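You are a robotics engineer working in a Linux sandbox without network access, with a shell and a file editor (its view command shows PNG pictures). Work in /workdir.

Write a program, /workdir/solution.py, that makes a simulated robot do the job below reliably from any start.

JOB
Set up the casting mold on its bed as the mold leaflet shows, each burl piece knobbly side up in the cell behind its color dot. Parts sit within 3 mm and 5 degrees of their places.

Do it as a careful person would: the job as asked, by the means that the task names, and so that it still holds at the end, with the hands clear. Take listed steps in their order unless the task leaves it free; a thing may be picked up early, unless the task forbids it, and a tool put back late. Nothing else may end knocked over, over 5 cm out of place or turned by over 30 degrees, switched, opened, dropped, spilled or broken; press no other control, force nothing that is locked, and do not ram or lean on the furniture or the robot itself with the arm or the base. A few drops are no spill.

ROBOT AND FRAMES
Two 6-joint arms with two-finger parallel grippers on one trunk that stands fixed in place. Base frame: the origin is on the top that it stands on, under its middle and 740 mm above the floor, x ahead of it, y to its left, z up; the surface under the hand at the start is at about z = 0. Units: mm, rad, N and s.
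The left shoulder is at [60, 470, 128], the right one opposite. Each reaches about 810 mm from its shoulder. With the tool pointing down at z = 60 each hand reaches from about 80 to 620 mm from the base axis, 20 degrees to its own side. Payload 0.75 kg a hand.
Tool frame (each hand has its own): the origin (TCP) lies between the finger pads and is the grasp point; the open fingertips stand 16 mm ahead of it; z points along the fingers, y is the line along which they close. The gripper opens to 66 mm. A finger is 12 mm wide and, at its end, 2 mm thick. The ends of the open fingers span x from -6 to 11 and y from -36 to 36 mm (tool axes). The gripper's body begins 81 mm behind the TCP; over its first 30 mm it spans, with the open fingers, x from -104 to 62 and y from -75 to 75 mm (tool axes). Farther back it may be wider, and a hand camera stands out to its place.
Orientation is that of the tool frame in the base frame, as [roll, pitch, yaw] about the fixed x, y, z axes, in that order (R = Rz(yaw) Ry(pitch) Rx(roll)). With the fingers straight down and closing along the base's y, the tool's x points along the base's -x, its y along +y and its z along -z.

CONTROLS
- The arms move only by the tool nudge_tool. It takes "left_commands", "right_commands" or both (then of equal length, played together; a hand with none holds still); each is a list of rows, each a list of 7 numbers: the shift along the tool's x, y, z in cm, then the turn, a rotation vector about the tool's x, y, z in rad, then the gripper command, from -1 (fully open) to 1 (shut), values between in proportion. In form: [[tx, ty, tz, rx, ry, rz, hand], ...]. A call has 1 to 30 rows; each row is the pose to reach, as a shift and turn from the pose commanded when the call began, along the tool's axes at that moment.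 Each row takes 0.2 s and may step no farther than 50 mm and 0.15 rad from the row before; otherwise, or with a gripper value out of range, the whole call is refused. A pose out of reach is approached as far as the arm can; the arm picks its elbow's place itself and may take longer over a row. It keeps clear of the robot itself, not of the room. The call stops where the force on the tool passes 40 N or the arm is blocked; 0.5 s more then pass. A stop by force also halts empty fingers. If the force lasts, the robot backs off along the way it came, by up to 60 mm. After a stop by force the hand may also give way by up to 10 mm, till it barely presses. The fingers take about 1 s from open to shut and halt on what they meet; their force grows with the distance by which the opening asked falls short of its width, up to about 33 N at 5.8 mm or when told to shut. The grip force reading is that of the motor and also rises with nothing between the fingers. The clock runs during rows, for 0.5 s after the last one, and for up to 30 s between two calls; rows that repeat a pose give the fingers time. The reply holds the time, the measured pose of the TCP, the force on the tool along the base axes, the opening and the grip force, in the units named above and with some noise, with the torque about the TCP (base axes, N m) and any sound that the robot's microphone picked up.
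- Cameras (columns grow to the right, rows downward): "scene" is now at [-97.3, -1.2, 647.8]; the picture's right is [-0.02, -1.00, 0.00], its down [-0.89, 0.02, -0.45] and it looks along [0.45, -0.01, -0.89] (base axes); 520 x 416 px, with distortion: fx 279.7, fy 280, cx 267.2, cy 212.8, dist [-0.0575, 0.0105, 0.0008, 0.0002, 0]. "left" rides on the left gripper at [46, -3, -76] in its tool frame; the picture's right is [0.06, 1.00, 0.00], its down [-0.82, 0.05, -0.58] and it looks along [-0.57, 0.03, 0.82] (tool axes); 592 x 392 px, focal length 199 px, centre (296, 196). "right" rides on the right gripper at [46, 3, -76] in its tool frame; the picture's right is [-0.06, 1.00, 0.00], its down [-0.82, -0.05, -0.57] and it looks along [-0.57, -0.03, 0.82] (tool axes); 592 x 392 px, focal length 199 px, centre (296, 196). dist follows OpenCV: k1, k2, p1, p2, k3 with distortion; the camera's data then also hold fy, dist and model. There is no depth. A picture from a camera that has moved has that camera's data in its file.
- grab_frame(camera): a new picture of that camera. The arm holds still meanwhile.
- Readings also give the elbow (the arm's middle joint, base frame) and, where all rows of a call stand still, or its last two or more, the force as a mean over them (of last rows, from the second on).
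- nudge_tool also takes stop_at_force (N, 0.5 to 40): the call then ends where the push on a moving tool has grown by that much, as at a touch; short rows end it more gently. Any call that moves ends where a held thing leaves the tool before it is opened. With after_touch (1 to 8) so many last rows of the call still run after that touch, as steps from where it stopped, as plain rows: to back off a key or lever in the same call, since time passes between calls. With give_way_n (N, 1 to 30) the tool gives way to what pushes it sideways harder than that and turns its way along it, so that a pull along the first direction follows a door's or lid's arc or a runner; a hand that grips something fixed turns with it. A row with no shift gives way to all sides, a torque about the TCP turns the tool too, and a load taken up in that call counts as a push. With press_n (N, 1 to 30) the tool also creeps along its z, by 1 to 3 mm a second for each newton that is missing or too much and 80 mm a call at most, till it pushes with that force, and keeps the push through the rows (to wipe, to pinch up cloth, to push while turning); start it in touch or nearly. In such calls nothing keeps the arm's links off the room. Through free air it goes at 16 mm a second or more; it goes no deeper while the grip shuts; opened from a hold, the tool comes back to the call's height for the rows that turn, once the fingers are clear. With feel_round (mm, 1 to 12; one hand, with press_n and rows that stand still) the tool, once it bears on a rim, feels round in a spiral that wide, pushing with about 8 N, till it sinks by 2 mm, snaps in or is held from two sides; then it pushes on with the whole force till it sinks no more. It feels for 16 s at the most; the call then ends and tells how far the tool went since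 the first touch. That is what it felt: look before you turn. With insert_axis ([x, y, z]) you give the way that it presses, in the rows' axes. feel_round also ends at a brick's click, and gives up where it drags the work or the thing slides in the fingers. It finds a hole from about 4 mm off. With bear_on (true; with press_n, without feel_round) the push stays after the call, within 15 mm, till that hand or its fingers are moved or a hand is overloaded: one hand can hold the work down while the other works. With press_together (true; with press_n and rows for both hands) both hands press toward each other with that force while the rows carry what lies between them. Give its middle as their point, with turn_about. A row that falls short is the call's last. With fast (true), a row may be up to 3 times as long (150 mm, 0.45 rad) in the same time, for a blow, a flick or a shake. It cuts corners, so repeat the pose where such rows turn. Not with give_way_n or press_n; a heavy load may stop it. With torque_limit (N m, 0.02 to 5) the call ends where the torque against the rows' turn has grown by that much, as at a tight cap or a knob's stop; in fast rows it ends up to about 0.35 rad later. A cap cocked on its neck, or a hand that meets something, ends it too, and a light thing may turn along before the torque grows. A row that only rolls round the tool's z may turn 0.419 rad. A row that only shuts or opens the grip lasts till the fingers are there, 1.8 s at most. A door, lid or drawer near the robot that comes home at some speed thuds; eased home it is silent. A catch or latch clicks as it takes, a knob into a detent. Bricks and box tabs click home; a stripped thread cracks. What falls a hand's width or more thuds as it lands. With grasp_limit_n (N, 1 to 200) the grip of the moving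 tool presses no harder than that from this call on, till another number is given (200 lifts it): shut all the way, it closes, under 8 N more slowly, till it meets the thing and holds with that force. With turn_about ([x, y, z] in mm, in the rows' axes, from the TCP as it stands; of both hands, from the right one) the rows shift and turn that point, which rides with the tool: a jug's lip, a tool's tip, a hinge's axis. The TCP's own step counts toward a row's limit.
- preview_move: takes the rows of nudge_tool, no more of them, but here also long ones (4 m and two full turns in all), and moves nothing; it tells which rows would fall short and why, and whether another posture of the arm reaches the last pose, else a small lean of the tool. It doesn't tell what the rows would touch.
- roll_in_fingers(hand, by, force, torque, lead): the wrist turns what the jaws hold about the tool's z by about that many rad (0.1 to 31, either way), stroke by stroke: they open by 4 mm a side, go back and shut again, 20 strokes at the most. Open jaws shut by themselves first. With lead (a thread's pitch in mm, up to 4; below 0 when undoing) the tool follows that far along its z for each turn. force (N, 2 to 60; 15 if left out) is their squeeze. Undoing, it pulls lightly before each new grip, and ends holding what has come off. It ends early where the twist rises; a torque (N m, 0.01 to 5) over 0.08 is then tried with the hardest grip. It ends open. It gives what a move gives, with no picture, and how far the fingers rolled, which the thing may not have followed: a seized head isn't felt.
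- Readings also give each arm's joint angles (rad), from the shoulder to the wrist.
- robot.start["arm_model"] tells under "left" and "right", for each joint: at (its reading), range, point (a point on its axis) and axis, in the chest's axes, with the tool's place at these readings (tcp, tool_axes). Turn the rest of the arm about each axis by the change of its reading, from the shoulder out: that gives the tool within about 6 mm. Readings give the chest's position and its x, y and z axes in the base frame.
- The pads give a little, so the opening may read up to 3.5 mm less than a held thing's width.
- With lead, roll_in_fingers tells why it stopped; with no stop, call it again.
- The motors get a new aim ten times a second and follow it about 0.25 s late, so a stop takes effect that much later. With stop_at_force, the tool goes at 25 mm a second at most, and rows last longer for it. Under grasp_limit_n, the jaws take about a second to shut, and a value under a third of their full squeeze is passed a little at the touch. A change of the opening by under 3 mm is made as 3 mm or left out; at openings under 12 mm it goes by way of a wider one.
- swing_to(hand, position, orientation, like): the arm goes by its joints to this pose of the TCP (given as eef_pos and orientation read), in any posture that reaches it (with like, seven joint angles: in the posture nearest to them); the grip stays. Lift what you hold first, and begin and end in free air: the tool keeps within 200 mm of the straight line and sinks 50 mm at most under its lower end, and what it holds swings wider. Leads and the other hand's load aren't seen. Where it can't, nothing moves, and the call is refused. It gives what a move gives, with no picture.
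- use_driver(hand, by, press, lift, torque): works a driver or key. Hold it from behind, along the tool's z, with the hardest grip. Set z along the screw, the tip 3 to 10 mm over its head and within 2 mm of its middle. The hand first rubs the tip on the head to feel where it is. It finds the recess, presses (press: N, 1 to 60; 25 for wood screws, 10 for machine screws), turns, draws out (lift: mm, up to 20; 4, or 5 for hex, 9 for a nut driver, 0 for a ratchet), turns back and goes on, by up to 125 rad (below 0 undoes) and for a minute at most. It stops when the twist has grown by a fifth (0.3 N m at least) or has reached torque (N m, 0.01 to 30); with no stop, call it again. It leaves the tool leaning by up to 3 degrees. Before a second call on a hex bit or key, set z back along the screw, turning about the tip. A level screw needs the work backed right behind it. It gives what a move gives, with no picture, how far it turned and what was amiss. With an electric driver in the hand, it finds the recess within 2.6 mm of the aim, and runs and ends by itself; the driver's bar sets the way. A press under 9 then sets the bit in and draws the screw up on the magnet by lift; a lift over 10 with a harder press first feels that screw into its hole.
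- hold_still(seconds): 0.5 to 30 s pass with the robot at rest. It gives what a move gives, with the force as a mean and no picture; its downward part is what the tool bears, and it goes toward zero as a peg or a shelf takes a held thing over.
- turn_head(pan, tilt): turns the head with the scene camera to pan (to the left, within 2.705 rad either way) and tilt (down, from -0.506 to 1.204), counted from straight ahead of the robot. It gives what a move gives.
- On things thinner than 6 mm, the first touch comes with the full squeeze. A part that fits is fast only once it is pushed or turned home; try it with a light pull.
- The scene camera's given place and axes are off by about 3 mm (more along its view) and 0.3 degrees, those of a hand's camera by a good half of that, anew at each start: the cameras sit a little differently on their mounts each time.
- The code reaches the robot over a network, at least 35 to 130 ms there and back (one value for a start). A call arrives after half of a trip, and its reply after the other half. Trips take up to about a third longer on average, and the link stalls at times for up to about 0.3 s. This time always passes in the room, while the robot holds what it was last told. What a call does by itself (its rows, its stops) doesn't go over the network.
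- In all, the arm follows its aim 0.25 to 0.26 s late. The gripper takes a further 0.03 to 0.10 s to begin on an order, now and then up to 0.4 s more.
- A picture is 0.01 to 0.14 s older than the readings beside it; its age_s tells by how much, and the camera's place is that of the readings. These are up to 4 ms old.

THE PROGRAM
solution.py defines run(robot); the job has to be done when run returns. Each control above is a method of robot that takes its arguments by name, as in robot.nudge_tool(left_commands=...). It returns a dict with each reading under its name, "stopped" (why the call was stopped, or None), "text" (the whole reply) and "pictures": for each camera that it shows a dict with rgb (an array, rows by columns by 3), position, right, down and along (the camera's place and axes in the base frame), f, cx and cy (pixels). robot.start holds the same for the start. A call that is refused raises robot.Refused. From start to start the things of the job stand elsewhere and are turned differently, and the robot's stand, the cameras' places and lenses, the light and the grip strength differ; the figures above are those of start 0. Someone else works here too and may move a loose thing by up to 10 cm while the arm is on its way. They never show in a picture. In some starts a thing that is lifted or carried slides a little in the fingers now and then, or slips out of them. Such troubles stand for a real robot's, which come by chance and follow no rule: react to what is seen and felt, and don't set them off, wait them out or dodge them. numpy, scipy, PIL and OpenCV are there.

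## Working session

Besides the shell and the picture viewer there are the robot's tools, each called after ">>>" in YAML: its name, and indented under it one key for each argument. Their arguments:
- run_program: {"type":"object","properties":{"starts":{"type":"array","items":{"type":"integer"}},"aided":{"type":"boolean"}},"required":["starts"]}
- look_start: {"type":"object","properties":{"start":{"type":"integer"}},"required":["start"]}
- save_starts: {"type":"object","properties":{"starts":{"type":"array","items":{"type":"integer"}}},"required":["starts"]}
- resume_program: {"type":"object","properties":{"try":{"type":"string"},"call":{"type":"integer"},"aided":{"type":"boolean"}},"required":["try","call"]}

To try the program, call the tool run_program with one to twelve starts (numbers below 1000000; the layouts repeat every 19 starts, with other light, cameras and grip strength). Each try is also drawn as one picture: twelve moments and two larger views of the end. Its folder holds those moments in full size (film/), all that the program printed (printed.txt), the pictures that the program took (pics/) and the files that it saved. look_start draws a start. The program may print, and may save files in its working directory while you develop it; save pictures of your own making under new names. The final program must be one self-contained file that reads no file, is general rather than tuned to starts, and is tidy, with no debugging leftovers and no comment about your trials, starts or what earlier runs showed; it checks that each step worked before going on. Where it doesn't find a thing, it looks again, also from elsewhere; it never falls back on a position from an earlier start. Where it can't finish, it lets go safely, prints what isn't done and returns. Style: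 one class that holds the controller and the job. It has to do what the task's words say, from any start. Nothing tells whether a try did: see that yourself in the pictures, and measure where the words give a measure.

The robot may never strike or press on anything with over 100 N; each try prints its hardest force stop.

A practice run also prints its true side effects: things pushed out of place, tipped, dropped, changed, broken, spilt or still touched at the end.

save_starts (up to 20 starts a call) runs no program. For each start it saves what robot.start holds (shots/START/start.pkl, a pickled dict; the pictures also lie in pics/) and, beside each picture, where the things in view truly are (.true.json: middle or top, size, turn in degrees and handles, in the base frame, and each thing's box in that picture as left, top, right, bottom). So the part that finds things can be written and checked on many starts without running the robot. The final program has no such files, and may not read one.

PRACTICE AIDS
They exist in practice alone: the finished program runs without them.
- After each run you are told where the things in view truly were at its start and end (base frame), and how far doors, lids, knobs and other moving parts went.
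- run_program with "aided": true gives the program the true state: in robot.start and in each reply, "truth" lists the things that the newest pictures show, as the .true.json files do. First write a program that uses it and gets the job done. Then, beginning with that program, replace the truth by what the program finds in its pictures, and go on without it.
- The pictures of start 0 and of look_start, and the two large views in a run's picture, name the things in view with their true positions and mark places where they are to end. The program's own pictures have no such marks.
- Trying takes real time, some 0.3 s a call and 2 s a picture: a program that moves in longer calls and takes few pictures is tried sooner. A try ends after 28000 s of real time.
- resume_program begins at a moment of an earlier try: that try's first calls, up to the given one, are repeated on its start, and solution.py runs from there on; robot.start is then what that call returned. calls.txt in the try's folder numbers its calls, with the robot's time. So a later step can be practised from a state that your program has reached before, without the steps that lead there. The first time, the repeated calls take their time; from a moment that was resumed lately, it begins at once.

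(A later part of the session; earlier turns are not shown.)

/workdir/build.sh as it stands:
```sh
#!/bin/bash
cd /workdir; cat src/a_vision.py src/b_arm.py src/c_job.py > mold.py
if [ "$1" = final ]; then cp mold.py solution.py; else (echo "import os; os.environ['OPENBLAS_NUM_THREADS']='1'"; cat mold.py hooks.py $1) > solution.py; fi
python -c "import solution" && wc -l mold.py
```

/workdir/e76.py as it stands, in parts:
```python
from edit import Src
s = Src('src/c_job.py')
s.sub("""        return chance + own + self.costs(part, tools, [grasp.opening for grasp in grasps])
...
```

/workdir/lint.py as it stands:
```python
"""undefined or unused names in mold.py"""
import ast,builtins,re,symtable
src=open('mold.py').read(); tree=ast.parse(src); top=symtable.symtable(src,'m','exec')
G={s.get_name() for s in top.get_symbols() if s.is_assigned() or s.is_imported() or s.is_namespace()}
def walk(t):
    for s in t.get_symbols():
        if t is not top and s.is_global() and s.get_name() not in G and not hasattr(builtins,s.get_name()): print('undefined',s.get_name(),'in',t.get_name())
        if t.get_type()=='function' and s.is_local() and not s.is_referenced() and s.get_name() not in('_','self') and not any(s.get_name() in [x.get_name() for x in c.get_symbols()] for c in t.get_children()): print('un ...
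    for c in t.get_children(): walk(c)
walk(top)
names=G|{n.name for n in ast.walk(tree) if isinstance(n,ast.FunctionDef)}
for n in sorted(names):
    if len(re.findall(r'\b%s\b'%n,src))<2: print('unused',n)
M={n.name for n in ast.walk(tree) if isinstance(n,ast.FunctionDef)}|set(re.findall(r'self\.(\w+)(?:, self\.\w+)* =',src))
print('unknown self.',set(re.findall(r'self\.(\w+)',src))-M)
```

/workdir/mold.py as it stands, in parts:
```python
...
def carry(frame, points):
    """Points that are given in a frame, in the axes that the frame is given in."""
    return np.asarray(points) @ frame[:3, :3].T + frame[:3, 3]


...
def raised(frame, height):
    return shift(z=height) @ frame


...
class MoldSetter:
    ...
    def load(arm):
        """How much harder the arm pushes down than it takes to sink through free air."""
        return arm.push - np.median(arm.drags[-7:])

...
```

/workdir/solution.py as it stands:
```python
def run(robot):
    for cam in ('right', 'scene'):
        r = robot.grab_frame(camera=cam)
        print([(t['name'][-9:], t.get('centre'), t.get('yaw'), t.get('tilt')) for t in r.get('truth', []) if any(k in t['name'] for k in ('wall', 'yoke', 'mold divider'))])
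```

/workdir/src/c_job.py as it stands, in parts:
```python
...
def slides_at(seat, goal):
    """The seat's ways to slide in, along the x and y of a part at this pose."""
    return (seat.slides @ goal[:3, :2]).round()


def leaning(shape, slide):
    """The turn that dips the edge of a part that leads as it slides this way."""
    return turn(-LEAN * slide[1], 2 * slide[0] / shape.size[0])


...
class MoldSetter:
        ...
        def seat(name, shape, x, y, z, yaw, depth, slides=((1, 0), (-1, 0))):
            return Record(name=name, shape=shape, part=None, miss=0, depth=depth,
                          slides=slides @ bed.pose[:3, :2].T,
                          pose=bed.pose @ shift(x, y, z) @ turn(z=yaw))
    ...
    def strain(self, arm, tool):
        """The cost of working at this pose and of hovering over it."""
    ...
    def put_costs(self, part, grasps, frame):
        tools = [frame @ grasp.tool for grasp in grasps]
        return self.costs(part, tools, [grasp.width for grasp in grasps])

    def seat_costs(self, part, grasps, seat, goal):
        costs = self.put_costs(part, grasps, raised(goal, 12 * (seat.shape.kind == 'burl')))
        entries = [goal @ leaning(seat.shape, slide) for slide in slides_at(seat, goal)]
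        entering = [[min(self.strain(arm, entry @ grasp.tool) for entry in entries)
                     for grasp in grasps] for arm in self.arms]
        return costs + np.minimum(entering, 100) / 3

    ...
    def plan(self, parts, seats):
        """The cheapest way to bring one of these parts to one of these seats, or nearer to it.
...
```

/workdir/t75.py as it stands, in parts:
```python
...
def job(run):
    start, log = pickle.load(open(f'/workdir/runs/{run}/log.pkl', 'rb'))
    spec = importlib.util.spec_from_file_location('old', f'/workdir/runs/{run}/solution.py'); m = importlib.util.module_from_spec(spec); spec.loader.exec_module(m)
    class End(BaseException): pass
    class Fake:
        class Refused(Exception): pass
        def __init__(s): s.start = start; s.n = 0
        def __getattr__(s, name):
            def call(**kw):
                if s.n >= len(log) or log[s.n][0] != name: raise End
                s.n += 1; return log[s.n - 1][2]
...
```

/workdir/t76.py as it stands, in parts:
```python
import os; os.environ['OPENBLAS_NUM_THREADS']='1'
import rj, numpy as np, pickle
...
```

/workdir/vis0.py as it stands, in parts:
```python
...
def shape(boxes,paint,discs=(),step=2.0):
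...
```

```bash
cd /workdir; awk '{n=substr($1,2)+0} n>=835 && n<=880' runs/071_start151/dbg.txt | cut -c1-170; ls runs/071_start151/dbg | awk -F_ '$1>=845 && $1<=875'
```

```text
[835 1381s]     creep 0.0 0.0 -1.0 0.0 0.0 0.0 -> 0.6 -5.9 5.6 -9.5 -0.1 -0.1 load 0.5
[836 1383s]     creep 0.0 0.0 -1.0 0.0 0.0 0.0 -> 0.7 -6.1 5.5 -9.6 -0.1 -0.0 load 2.5
[837 1386s]     creep -0.4 1.0 0.8 0.0 -0.0 0.0 -> 0.7 -6.0 5.5 -9.6 -0.1 -0.0 load 2.7
[838 1390s]     creep -0.4 1.0 0.9 0.0 -0.0 0.0 -> 0.7 -5.2 5.4 -9.6 -0.2 -0.2 load 2.2
[839 1392s]     creep 0.0 0.0 -1.0 0.0 0.0 0.0 -> 0.8 -5.1 5.2 -9.7 -0.3 -0.2 load 3.0
[840 1395s]     creep -0.4 1.0 1.0 0.0 -0.0 0.1 -> -0.7 -3.4 4.6 -9.4 -0.0 0.1 load -0.3
[841 1397s]     creep 0.0 0.0 -1.0 0.0 0.0 0.0 -> -1.0 -3.4 3.7 -9.5 -0.0 0.2 load -0.7
[842 1398s]     creep 0.0 0.0 -1.0 0.0 0.0 0.0 -> -1.1 -3.4 3.5 -9.5 -0.0 0.2 load 0.1
[843 1400s]     creep 0.0 0.0 -1.0 0.0 0.0 0.0 -> -1.1 -3.4 3.3 -9.5 -0.0 0.2 load -1.6
[844 1402s]     creep 0.0 0.0 -1.0 0.0 0.0 0.0 -> -0.5 -3.6 3.0 -9.7 -0.3 0.2 load -0.2
[845 1403s]     creep 0.0 0.0 -1.0 0.0 0.0 0.0 -> 0.0 -3.6 2.5 -9.7 -0.4 0.2 load 4.9
[846 1405s]     creep 0.9 -1.9 -0.0 0.0 0.0 0.0 -> 0.1 -3.6 2.5 -9.7 -0.4 0.1 load 0.8
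[846 1405s]   TAP 16 calls -0.6 -5.1 6.2 -9.3 0.2 -0.0 => 0.1 -3.6 2.5 -9.7 -0.4 0.1
[847 1407s]     creep 0.0 0.0 -1.8 2.7 0.0 0.0 -> 0.2 -3.0 1.9 -7.3 -0.3 0.1 load 3.4
[848 1409s]     creep 0.0 0.2 -1.2 3.1 0.0 0.0 -> 0.2 -2.1 1.5 -4.7 -0.3 0.1 load 3.2
[849 1411s]     creep 0.0 0.4 -1.3 3.3 0.0 0.0 -> 0.4 -0.8 0.9 -1.4 -0.3 0.1 load 6.3
[850 1413s]     creep 0.0 0.3 -0.2 1.0 0.0 0.0 -> 0.2 -0.3 0.7 -0.1 -0.4 0.1 load 7.0
[850 1413s] FEEL left yoke (0, 0) True
[850 1413s]    descend (2,) {'stride': 3}
[858 1421s]   cal left True 478/652 [ 0.7  -0.63 -0.16 -0.02  0.13 -0.08]
[858 1421s]   ASKEW left yoke True ['0.60', '0.53', '0.65']
[858 1421s] RECOVER the left yoke is not in its seat 
[863 1434s] survey [256.97  50.64] [('yoke', ([257, 123, 47], 1)), ('yoke', ([194, 240, 20], 1))]
[866 1439s]   cal left True 559/735 [-1.02 -0.71  0.39  0.26 -0.18 -0.09]
[866 1439s] CHECKED near wall True ['153/164', '152/163']  [-0.33  0.36 -0.45 -0.2   0.05 -0.04]
[866 1439s] CHECKED far wall True ['79/85', '78/82']  [-0.29  0.22 -0.19 -0.45  0.02 -0.06]
[866 1439s] CHECKED divider 1 True ['41/46', '44/47']  [-0.    1.08 -0.01  0.47  0.   -0.01]
[866 1439s] CHECKED divider 2 True ['48/59', '57/65']  [ 0.   -0.37 -0.02 -0.49 -0.01 -0.1 ]
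[866 1439s] CHECKED divider 3 True ['16/24', '17/24']  [-0.    0.08 -0.02  0.32  0.    0.01]
[866 1439s] CHECKED divider 4 True ['35/39', '37/38']  [ 0.    0.31 -0.04 -0.36 -0.   -0.14]
[866 1439s] CHECKED blue burl piece True ['62/82', '69/74'] 0.87 [-1.03  0.82  0.03 -0.   -0.    1.52]
[866 1439s] CHECKED orange burl piece True ['22/23', '27/29'] 0.86 [-1.2  -0.71 -0.    0.   -0.    1.06]
[866 1439s] CHECKED purple burl piece True ['16/18', '22/24'] 0.87 [-0.13 -0.32  0.03 -0.   -0.   -1.93]
[866 1439s] plan yoke [257. 123.] left FALLEN cost 10 lean 0 w 13.6 0.1s
[869 1443s]   cal left True 607/798 [-0.4  -0.34  0.48  0.04 -0.03 -0.02]
[869 1443s]   ident yoke True 2 ['85/94', '54/136'] [-1.15 -0.19  0.03 -0.    0.01  0.11] z 27.2 up [-0.44  0.09 57.3 ]
[872 1445s]   cal left True 646/844 [-0.16 -0.21  0.78  0.12 -0.04  0.03]
[872 1445s]   ASKEW left yoke False ['0.70', '0.50', '0.52']
[872 1445s] SEATED left yoke True ['107/153', '123/160']  [ 0.83 -0.65 -0.2  -0.08  0.07 -0.15]
[872 1445s] plan yoke [194. 240.] left right yoke cost 20 lean 20 w 13.6 0.3s
[875 1450s]   cal left False 41/43 [-0.26  0.13 -0.01  0.03  0.02 -0.08]
[875 1450s]   ident yoke True 4 ['145/172', '109/211', '106/207'] [-0.76 -1.11  0.02 -0.18 -0.    0.16] z 0.0 up [-0.    0.18 57.3 ]
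[875 1450s] plan yoke [193. 239.] left right yoke cost 20 lean 20 w 13.6 0.3s
[877 1452s]   cal left False 41/42 [-0.17 -0.24 -0.07 -0.01  0.02 -0.06]
[877 1452s]   ident yoke True 2 ['155/174', '104/211'] [-0.3  -0.66 -0.1  -0.23 -0.01  0.01] z -0.1 up [-0.01  0.41 57.3 ]
[879 1455s]    descend (0,) {'stride': 4}
[880 1456s]     creep 0.0 0.0 -4.0 0.0 0.0 0.0 -> 0.0 0.1 21.7 -0.1 0.1 -0.2 load 1.6
0858_left.jpg
0863_scene.jpg
0866_left.jpg
0866_seat.jpg
0869_id.jpg
0869_left.jpg
0872_left.jpg
0872_seat.jpg
0875_id.jpg
0875_left.jpg
```

```bash
cd /workdir && awk '{n=substr($1,2)+0} n>=205 && n<=232' runs/071_start149/dbg.txt | cut -c1-260; echo; grep -n "TEXT" runs/053_start128/dbg.txt | cut -c1-260
```

```text
[205 337s]     creep 0.0 0.0 -1.5 0.0 0.0 0.2 -> -0.2 1.6 44.9 9.6 0.3 -0.1 load -1.7
[206 339s]     creep 0.0 0.0 -1.5 0.0 0.0 0.0 -> -0.3 1.6 43.5 9.5 0.3 -0.0 load 0.0
[207 341s]     creep 0.2 0.0 -1.5 0.0 0.0 0.0 -> -0.1 2.2 43.1 9.6 0.3 0.0 load 1.5
[208 342s]     creep 0.0 -0.3 -1.3 0.0 0.0 0.0 -> 0.1 2.9 41.4 9.7 0.3 0.0 load 0.3
[209 344s]     creep 0.0 0.0 -1.0 0.0 0.0 0.0 -> 0.0 2.9 40.2 9.7 0.2 0.1 load 0.6
[210 345s]     creep 0.0 0.0 -1.0 0.0 0.0 0.0 -> -0.0 2.8 39.9 9.7 0.2 0.2 load 2.9
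[211 349s]     creep 0.0 -1.0 1.0 -0.0 -0.0 -0.1 -> -0.0 2.5 39.8 9.6 0.2 0.3 load 2.2
[212 350s]     creep 0.0 0.0 -1.0 0.0 0.0 0.0 -> 0.5 2.8 39.7 9.8 0.1 0.3 load 4.1
[213 354s]     creep -0.3 -1.0 1.4 -0.0 -0.0 -0.2 -> 0.4 2.1 39.4 9.9 0.1 -0.2 load 1.8
[214 355s]     creep 0.0 0.0 -1.0 0.0 0.0 0.0 -> 0.7 2.2 39.3 10.0 -0.0 -0.2 load 5.5
[215 359s]     creep -0.4 -1.0 1.8 0.0 0.0 0.1 -> -1.4 0.4 37.6 9.5 0.2 0.1 load -1.7
[216 360s]     creep 0.0 0.0 -1.0 0.0 0.0 0.0 -> -1.4 0.4 37.5 9.5 0.2 0.1 load -0.3
[217 362s]     creep 0.0 0.0 -1.0 0.0 0.0 0.0 -> -1.3 0.4 37.1 9.5 0.2 0.1 load -0.6
[218 364s]     creep 0.0 0.0 -1.0 0.0 0.0 0.0 -> -1.6 0.4 36.8 9.6 0.1 0.2 load -0.1
[219 365s]     creep 0.0 0.0 -1.0 0.0 0.0 0.0 -> -1.6 0.4 36.3 9.6 0.1 0.2 load 0.3
[220 367s]     creep 0.0 0.0 -1.0 0.0 0.0 0.0 -> -0.7 0.5 36.2 9.7 0.1 0.1 load 0.2
[221 368s]     creep 0.0 0.0 -1.0 0.0 0.0 0.0 -> -0.7 0.6 35.9 9.7 0.1 0.1 load 1.2
[222 370s]     creep 0.0 0.0 -1.0 0.0 0.0 0.0 -> -0.4 0.9 35.5 9.8 0.1 0.1 load 0.6
[223 372s]     creep 0.0 0.0 -1.0 0.0 0.0 0.0 -> -0.3 0.9 34.7 9.9 -0.1 0.2 load 0.5
[224 373s]     creep 0.0 0.0 -1.0 0.0 0.0 0.0 -> -0.3 1.0 34.0 9.9 -0.1 0.2 load 3.2
[225 375s]     creep 0.0 0.0 0.0 0.0 0.0 0.0 -> -0.2 1.0 33.9 9.9 -0.1 0.2 load 2.2
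[225 375s]   TAP 17 calls 0.1 2.9 41.4 9.7 0.3 0.0 => -0.2 1.0 33.9 9.9 -0.1 0.2
[226 377s]     creep 0.0 -0.9 -1.6 -2.8 0.0 0.0 -> -0.4 0.9 32.4 7.6 -0.1 0.2 load -0.5
[227 379s]     creep 0.3 -0.8 -1.8 -3.3 0.0 -0.1 -> -2.7 0.4 28.6 4.3 -0.1 0.1 load -1.4
[228] TEXT time: 381.6 | left_eef_pos: [241.0, 494.1, 174.2] | left_orientation: [-3.098, 0.044, 3.075] | left_wrist_force: [-0.2, -0.7, -0.7] | left_mean force: [0.13, -0.16, 0.11] | left_moment: [-0.01, 0.0, 0.03] | left_finger_gap: 65.8 | left_gripper_force
[228 382s]     creep 1.9 -0.5 -1.8 -3.0 0.0 0.0 -> -0.7 -0.7 25.4 0.9 0.3 0.2 load -1.4
[228 382s] RECOVER the right arm stopped: stopped in row 8 (right hand): the force on the tool passed its limit at 40 N (the readings are from after the stop); the commanded pose is now the measured one 
[228 382s] withdraw
[229 383s]     creep 0.0 0.0 3.0 0.0 0.0 0.0 -> -0.9 2.6 -14.3 -8.8 0.3 0.2 load -3.1
[230 385s]     creep 0.0 0.0 3.0 0.0 0.0 0.0 -> -1.8 1.3 -14.3 -9.2 0.5 0.2 load -6.7
[231 386s]     creep 0.9 1.0 3.0 0.0 0.0 0.0 -> -1.7 1.6 -11.6 -9.2 0.5 0.1 load -6.9
[232 388s]     creep 0.9 0.8 3.0 0.0 0.0 0.0 -> -1.6 2.0 -8.7 -9.3 0.5 0.3 load -6.9

186:[226] TEXT time: 366.8 | left_eef_pos: [242.9, 507.4, 171.2] | left_orientation: [3.131, 0.011, -3.067] | left_wrist_force: [-0.9, -0.2, -0.2] | left_moment: [-0.01, 0.02, -0.02] | left_finger_gap: 65.7 | left_gripper_force: 0.1 | left_joint angles: [-0.19
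301:[373] TEXT time: 612.2 | left_eef_pos: [245.2, 505.4, 170.3] | left_orientation: [-3.136, 0.03, -3.063] | left_wrist_force: [0.3, 0.4, -1.1] | left_moment: [0.03, 0.01, 0.01] | left_finger_gap: 65.7 | left_gripper_force: 0.2 | left_joint angles: [-0.199, -
324:[406] TEXT time: 667.9 | left_eef_pos: [249.3, 506.7, 174.6] | left_orientation: [-3.134, 0.024, -3.066] | left_wrist_force: [-0.4, 0.6, -0.6] | left_moment: [0.02, -0.07, -0.01] | left_finger_gap: 65.7 | left_gripper_force: 0.0 | left_joint angles: [-0.20
```

```bash
cd /workdir && awk '{n=substr($1,2)+0} n>=212 && n<=227' runs/053_start128/dbg.txt | cut -c1-130; cat > t77.py <<'EOF'
import glob,re
import numpy as np
rows=[]
for f in sorted(glob.glob('runs/0[4-7][0-9]_start1[0-9][0-9]/dbg.txt')):
    if f[5:8] not in ('046','047','053','071'): continue
    L=open(f).read().split('\n'); first=True
    for i,l in enumerate(L):
        if 'FEEL divider' in l and 'True' in l:
            k=i
            while 'TAP' not in L[k] and k>i-30: k-=1
            if 'TAP' not in L[k]: continue
            t=[float(x) for x in L[k].split('=>')[1].split()]
            cs=[[float(x) for x in c.split('->')[1].replace('load','').split()] for c in L[k+1:i] if 'creep' in c][:4]
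            rows.append((first,t,cs)); first=False
for fst in (True,False):
    R=[r for r in rows if r[0]==fst]
    print(fst,len(R))
    print(' tap depth', np.percentile([40.3-r[1][2] for r in R],[5,25,50,75,95]).round(1))
    for s in range(4):
        print(' step',s,'depth',np.percentile([40.3-r[2][s][2] for r in R],[5,25,50,75,95]).round(1),'lean',np.percentile([abs(r[2][s][3]) for r in R],[5,50,95]).round(1),'|x|',np.percentile([abs(r[2][s][0]) for r in R],[50,75,95,100]).round(1),'load',np.percentile([r[2][s][6] for r in R],[5,50,95]).round(1))
EOF
python t77.py
```

```text
[212 344s]     creep 0.0 -0.3 -1.5 0.0 0.0 0.2 -> -0.4 1.2 43.6 9.7 -0.1 -0.3 load 0.0
[213 345s]     creep 0.3 0.4 -1.5 0.0 0.0 0.2 -> -1.2 0.2 40.1 9.7 -0.1 0.1 load -2.6
[214 347s]     creep 0.0 0.0 -1.0 0.0 0.0 0.0 -> -1.2 0.3 38.8 9.5 -0.1 0.1 load -1.2
[215 348s]     creep 0.0 0.0 -1.0 0.0 0.0 0.0 -> -1.2 0.3 38.2 9.5 -0.1 0.1 load -3.0
[216 350s]     creep 0.0 0.0 -1.0 0.0 0.0 0.0 -> -1.0 0.7 38.0 9.5 -0.1 0.1 load -0.8
[217 352s]     creep 0.0 0.0 -1.0 0.0 0.0 0.0 -> -0.9 0.9 37.8 9.6 -0.1 0.1 load -0.7
[218 353s]     creep 0.0 0.0 -1.0 0.0 0.0 0.0 -> -0.4 1.4 36.3 9.7 -0.1 0.1 load -1.2
[219 355s]     creep 0.0 0.0 -1.0 0.0 0.0 0.0 -> -0.1 1.6 35.3 9.7 -0.1 -0.0 load -0.7
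[220 356s]     creep 0.0 0.0 -1.0 0.0 0.0 0.0 -> -0.3 1.5 34.6 9.7 -0.1 0.1 load 1.8
[221 358s]     creep 0.0 0.0 -1.0 0.0 0.0 0.0 -> -0.1 1.7 34.4 9.8 -0.2 -0.0 load 3.5
[222 360s]     creep 0.0 0.0 0.0 0.0 0.0 0.0 -> -0.1 1.7 34.2 9.8 -0.2 -0.0 load 3.5
[222 360s]   TAP 9 calls -1.2 0.2 40.1 9.7 -0.1 0.1 => -0.1 1.7 34.2 9.8 -0.2 -0.0
[223 362s]     creep 0.0 -1.4 -1.2 -2.8 0.0 0.0 -> -1.0 0.6 32.6 7.4 -0.2 -0.0 load -0.9
[224 364s]     creep 0.7 -0.7 -1.8 -3.1 0.0 0.0 -> -1.8 0.3 28.9 4.2 -0.0 -0.0 load -3.2
[225 366s]     creep 1.2 -0.5 -1.8 -2.9 0.0 0.0 -> -1.8 -0.2 27.3 1.4 0.2 -0.0 load -3.1
[226] TEXT time: 366.8 | left_eef_pos: [242.9, 507.4, 171.2] | left_orientation: [3.131, 0.011, -3.067] | left_wrist_force: [-0.9,
[226 367s]     creep 1.3 0.0 -1.8 -1.0 0.0 0.0 -> -0.7 -0.8 27.5 1.3 0.4 -0.2 load -3.5
[226 367s] RECOVER the right arm stopped: stopped in row 2 (right hand): the force on the tool passed its limit at 40 N (the readi
[226 367s] withdraw
[227 368s]     creep 0.0 0.0 3.0 0.0 0.0 0.0 -> -1.1 2.2 -12.3 -8.6 0.6 -0.1 load -4.6
True 47
 tap depth [4.9 5.7 5.9 6.2 6.6]
 step 0 depth [6.3 7.  7.4 7.7 8.1] lean [7.2 7.5 7.8] |x| [0.9 1.4 2.4 2.6] load [-2.8 -1.   0.6]
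 step 1 depth [ 9.1 10.2 10.8 11.4 12.6] lean [3.9 4.2 4.5] |x| [1.7 2.  2.8 3. ] load [-4.  -2.8 -1.5]
 step 2 depth [11.7 12.6 13.1 13.9 15.8] lean [0.9 1.1 1.4] |x| [1.5 1.9 2.3 2.6] load [-4.5 -3.3 -1.8]
 step 3 depth [13.5 14.6 15.1 15.8 17.3] lean [0.  0.3 0.6] |x| [0.9 1.3 1.7 2. ] load [-4.7 -3.2 -1.2]
False 141
 tap depth [4.5 5.5 5.9 6.4 7. ]
 step 0 depth [5.4 6.7 7.3 7.8 8.7] lean [7.1 7.5 7.9] |x| [0.8 1.2 2.1 5. ] load [-2.6 -0.9  1.4]
 step 1 depth [ 8.   9.4 10.7 11.6 13.4] lean [3.8 4.2 4.6] |x| [1.4 1.8 2.6 3.1] load [-3.9 -2.7 -1.1]
 step 2 depth [10.2 11.8 13.1 14.5 15.9] lean [0.8 1.2 1.5] |x| [1.2 1.6 2.1 2.7] load [-4.3 -3.1 -1.5]
 step 3 depth [12.5 13.8 15.1 16.7 18.3] lean [0.  0.3 0.6] |x| [0.9 1.3 1.8 2.2] load [-4.3 -2.9 -1.5]
```

```bash
cd /workdir && cat runs/071_start149/printed.txt; sed -n '226,229p' runs/071_start149/calls.txt; python - <<'EOF'
import pickle
for run,n in (('071_start149',228),('053_start128',226)):
    start,log=pickle.load(open(f'runs/{run}/log.pkl','rb'))
    for k in (n-2,n-1):
        t=log[k][2]['text'].split('\n')
        print(run,k+1,[l for l in t if l.startswith('right_') and 'joint' not in l and 'elbow' not in l or 'stop' in l or 'sound' in l.lower()])
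EOF
```

```text
Trouble: the right arm stopped: stopped in row 8 (right hand): the force on the tool passed its limit at 40 N (the readings are from after the stop); the commanded pose is now the measured one
Trouble: out of place: near wall
The mold is set up.
cpu 70 calls 1150
226 377.0 s nudge_tool
227 379.2 s nudge_tool
228 381.6 s nudge_tool
229 383.2 s nudge_tool
071_start149 227 ['right_eef_pos: [292.1, 0.5, 75.1]', 'right_orientation: [2.98, 0.167, 3.06]', 'right_wrist_force: [-2.5, -5.1, 1.2]', 'right_mean force: [-2.98, -5.74, 0.22]', 'right_moment: [0.32, -0.04, 0.05]', 'right_finger_gap: 6.7', 'right_gripper_force: 33.2']
071_start149 228 ['right_eef_pos: [294.1, 1.5, 71.3]', 'right_orientation: [3.04, 0.164, 3.074]', 'right_wrist_force: [1.6, 4.4, 1.2]', 'right_mean force: [-2.84, -4.33, -1.68]', 'right_moment: [-0.27, 0.01, 0.02]', 'right_finger_gap: 6.7', 'right_gripper_force: 33.1', 'stops so far: 1, the hardest at 40 N', 'stopped in row 8 (right hand): the force on the tool passed its limit at 40 N (the readings are from after the stop); the commanded pose is now the measured one']
053_start128 225 ['right_eef_pos: [253.8, -66.8, 70.1]', 'right_orientation: [3.119, 0.023, -3.072]', 'right_wrist_force: [-3.9, -5.3, 0.1]', 'right_mean force: [-3.4, -5.49, -0.59]', 'right_moment: [0.3, 0.0, -0.05]', 'right_finger_gap: 6.9', 'right_gripper_force: 25.2']
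053_start128 226 ['right_eef_pos: [255.1, -67.3, 70.3]', 'right_orientation: [3.122, 0.019, -3.075]', 'right_wrist_force: [1.0, 0.2, -0.3]', 'right_moment: [-0.17, 0.08, 0.0]', 'right_finger_gap: 6.9', 'right_gripper_force: 24.9', 'stops so far: 1, the hardest at 40 N', 'stopped in row 2 (right hand): the force on the tool passed its limit at 40 N (the readings are from after the stop); the commanded pose is now the measured one']
```

```bash
cd /workdir && python - <<'EOF'
p='src/c_job.py'; s=open(p).read()
old="""    def seat_costs(self, part, grasps, seat, goal):
        costs = self.put_costs(part, grasps, raised(goal, 12 * (seat.shape.kind == 'burl')))
"""
new="""    def seat_costs(self, part, grasps, seat, goal):
        \"\"\"A burl piece is let go early; fingers on a yoke need room to spare over the walls.\"\"\"
        height = {'burl': 12, 'yoke': -3}.get(seat.shape.kind, 0)
        costs = self.put_costs(part, grasps, raised(goal, height))
"""
assert old in s; open(p,'w').write(s.replace(old,new))
EOF
cat > t78.py <<'EOF'
import os; os.environ['OPENBLAS_NUM_THREADS']='1'
import sys, pickle, importlib.util, numpy as np, cv2
cv2.setNumThreads(1)
run=sys.argv[1]
start, log = pickle.load(open(f'/workdir/runs/{run}/log.pkl', 'rb'))
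spec = importlib.util.spec_from_file_location('old', f'/workdir/runs/{run}/solution.py'); m = importlib.util.module_from_spec(spec); spec.loader.exec_module(m)
class End(BaseException): pass
class Fake:
    class Refused(Exception): pass
    def __init__(s): s.start = start; s.n = 0; s.t = 0; s.truth = None
    def __getattr__(s, name):
        def call(**kw):
            if s.n >= len(log) or log[s.n][0] != name: raise End
            s.n += 1; return log[s.n - 1][2]
        return call
m._log = m._overlay = lambda *a, **k: None
out=[]
def show(q):
    tip=m.carry(q.grasp.tool,(0,0,m.FINGERTIP))
    return '%s %s c%.0f p%.0f l%.0f'%(q.arm.name[0], q.seat.name[:1] if q.seat else 'relay', q.cost, tip[0], np.degrees(np.arcsin(abs(q.grasp.tool[2,0]))))
class J(m._Dev):
    new=False
    def seat_costs(self, part, grasps, seat, goal):
        height = {'burl': 12, 'yoke': -3*self.new}.get(seat.shape.kind, 0)
        costs = self.put_costs(part, grasps, m.raised(goal, height))
        entries = [goal @ m.leaning(seat.shape, slide) for slide in m.slides_at(seat, goal)]
        entering = [[min(self.strain(arm, entry @ grasp.tool) for entry in entries) for grasp in grasps] for arm in self.arms]
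        return costs + np.minimum(entering, 100) / 3
    def move(s, part, seats):
        if part.shape is m.YOKE and seats:
            a=s.plan([part],seats); s.new=True; b=s.plan([part],seats); s.new=False
            out.append(show(a)+' => '+show(b))
        return super().move(part,seats)
import io, contextlib
with contextlib.redirect_stdout(io.StringIO()):
    try: J(Fake()).run()
    except End: pass
print(run[-3:], ' | '.join(out))
EOF
nproc; ls -d runs/071_start* | xargs -n1 basename | timeout 570 xargs -P 4 -n1 python t78.py
```

```text
2
150 l l c18 p12 l30 => l l c21 p12 l30 | r r c26 p-12 l30 => r r c28 p-12 l30
152 l l c14 p12 l0 => l l c15 p12 l0 | l r c19 p-12 l30 => l r c22 p-12 l30
151 l l c16 p12 l10 => l l c16 p12 l10 | l r c20 p-12 l20 => l r c21 p-12 l20
149 l l c13 p-12 l0 => l l c13 p-12 l0 | l r c34 p-12 l30 => l r c37 p-12 l30
153 l l c14 p12 l0 => l l c15 p12 l0 | l r c35 p12 l30 => l r c38 p12 l30
154 l l c13 p12 l0 => l l c13 p12 l0 | l r c42 p-12 l30 => l r c45 p-12 l30
155 l l c14 p12 l0 => l l c14 p12 l0 | l r c29 p12 l10 => l r c30 p12 l10
156 l l c20 p14 l24 => l l c23 p14 l24 | r r c28 p-12 l30 => r r c30 p-12 l30
157 l l c12 p12 l0 => l l c13 p12 l0 | l r c30 p-12 l30 => l r c32 p-12 l30
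158 l l c13 p12 l0 => l l c13 p12 l0 | r r c28 p-12 l20 => r r c29 p-12 l20
159 l l c16 p12 l20 => l l c17 p12 l10 | r r c54 p-38 l30 => l relay c34 p-12 l20 | r r c16 p-12 l30 => r r c20 p-12 l30
160 l l c15 p-12 l10 => l l c15 p-12 l10 | l relay c29 p-12 l10 => l relay c30 p-12 l10 | r r c13 p12 l0 => r r c14 p12 l0
```

```bash
cd /workdir && ./build.sh final && cp -r src keep/src_074 && cp solution.py keep/final_074.py && awk 'length>100' solution.py | wc -l && python lint.py 2>&1 | tail; grep -nE "open\(|pickle|imwrite|truth|start [0-9]|run [0-9]|TODO|dbg" solution.py; grep -n "print(" solution.py
```

```text
1982 mold.py
0
unused local .0 in genexpr
unused local .0 in genexpr
unused local .0 in genexpr
unused local pitch in is_askew
unused local .0 in genexpr
unused local .0 in genexpr
unused local .0 in genexpr
unused local .0 in genexpr
unused __init__
unknown self. set()
1291:    def footprint(self, part, frame):
1309:            points, bare = self.footprint(part, spot)
1473:            bare = self.footprint(part, landing)[1]
1961:                print('Trouble:', trouble)
1973:                print('Trouble:', trouble)
1976:            print('Not done:', ', '.join(missing) or 'the whole mold')
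1978:            print('The mold is set up.')
```

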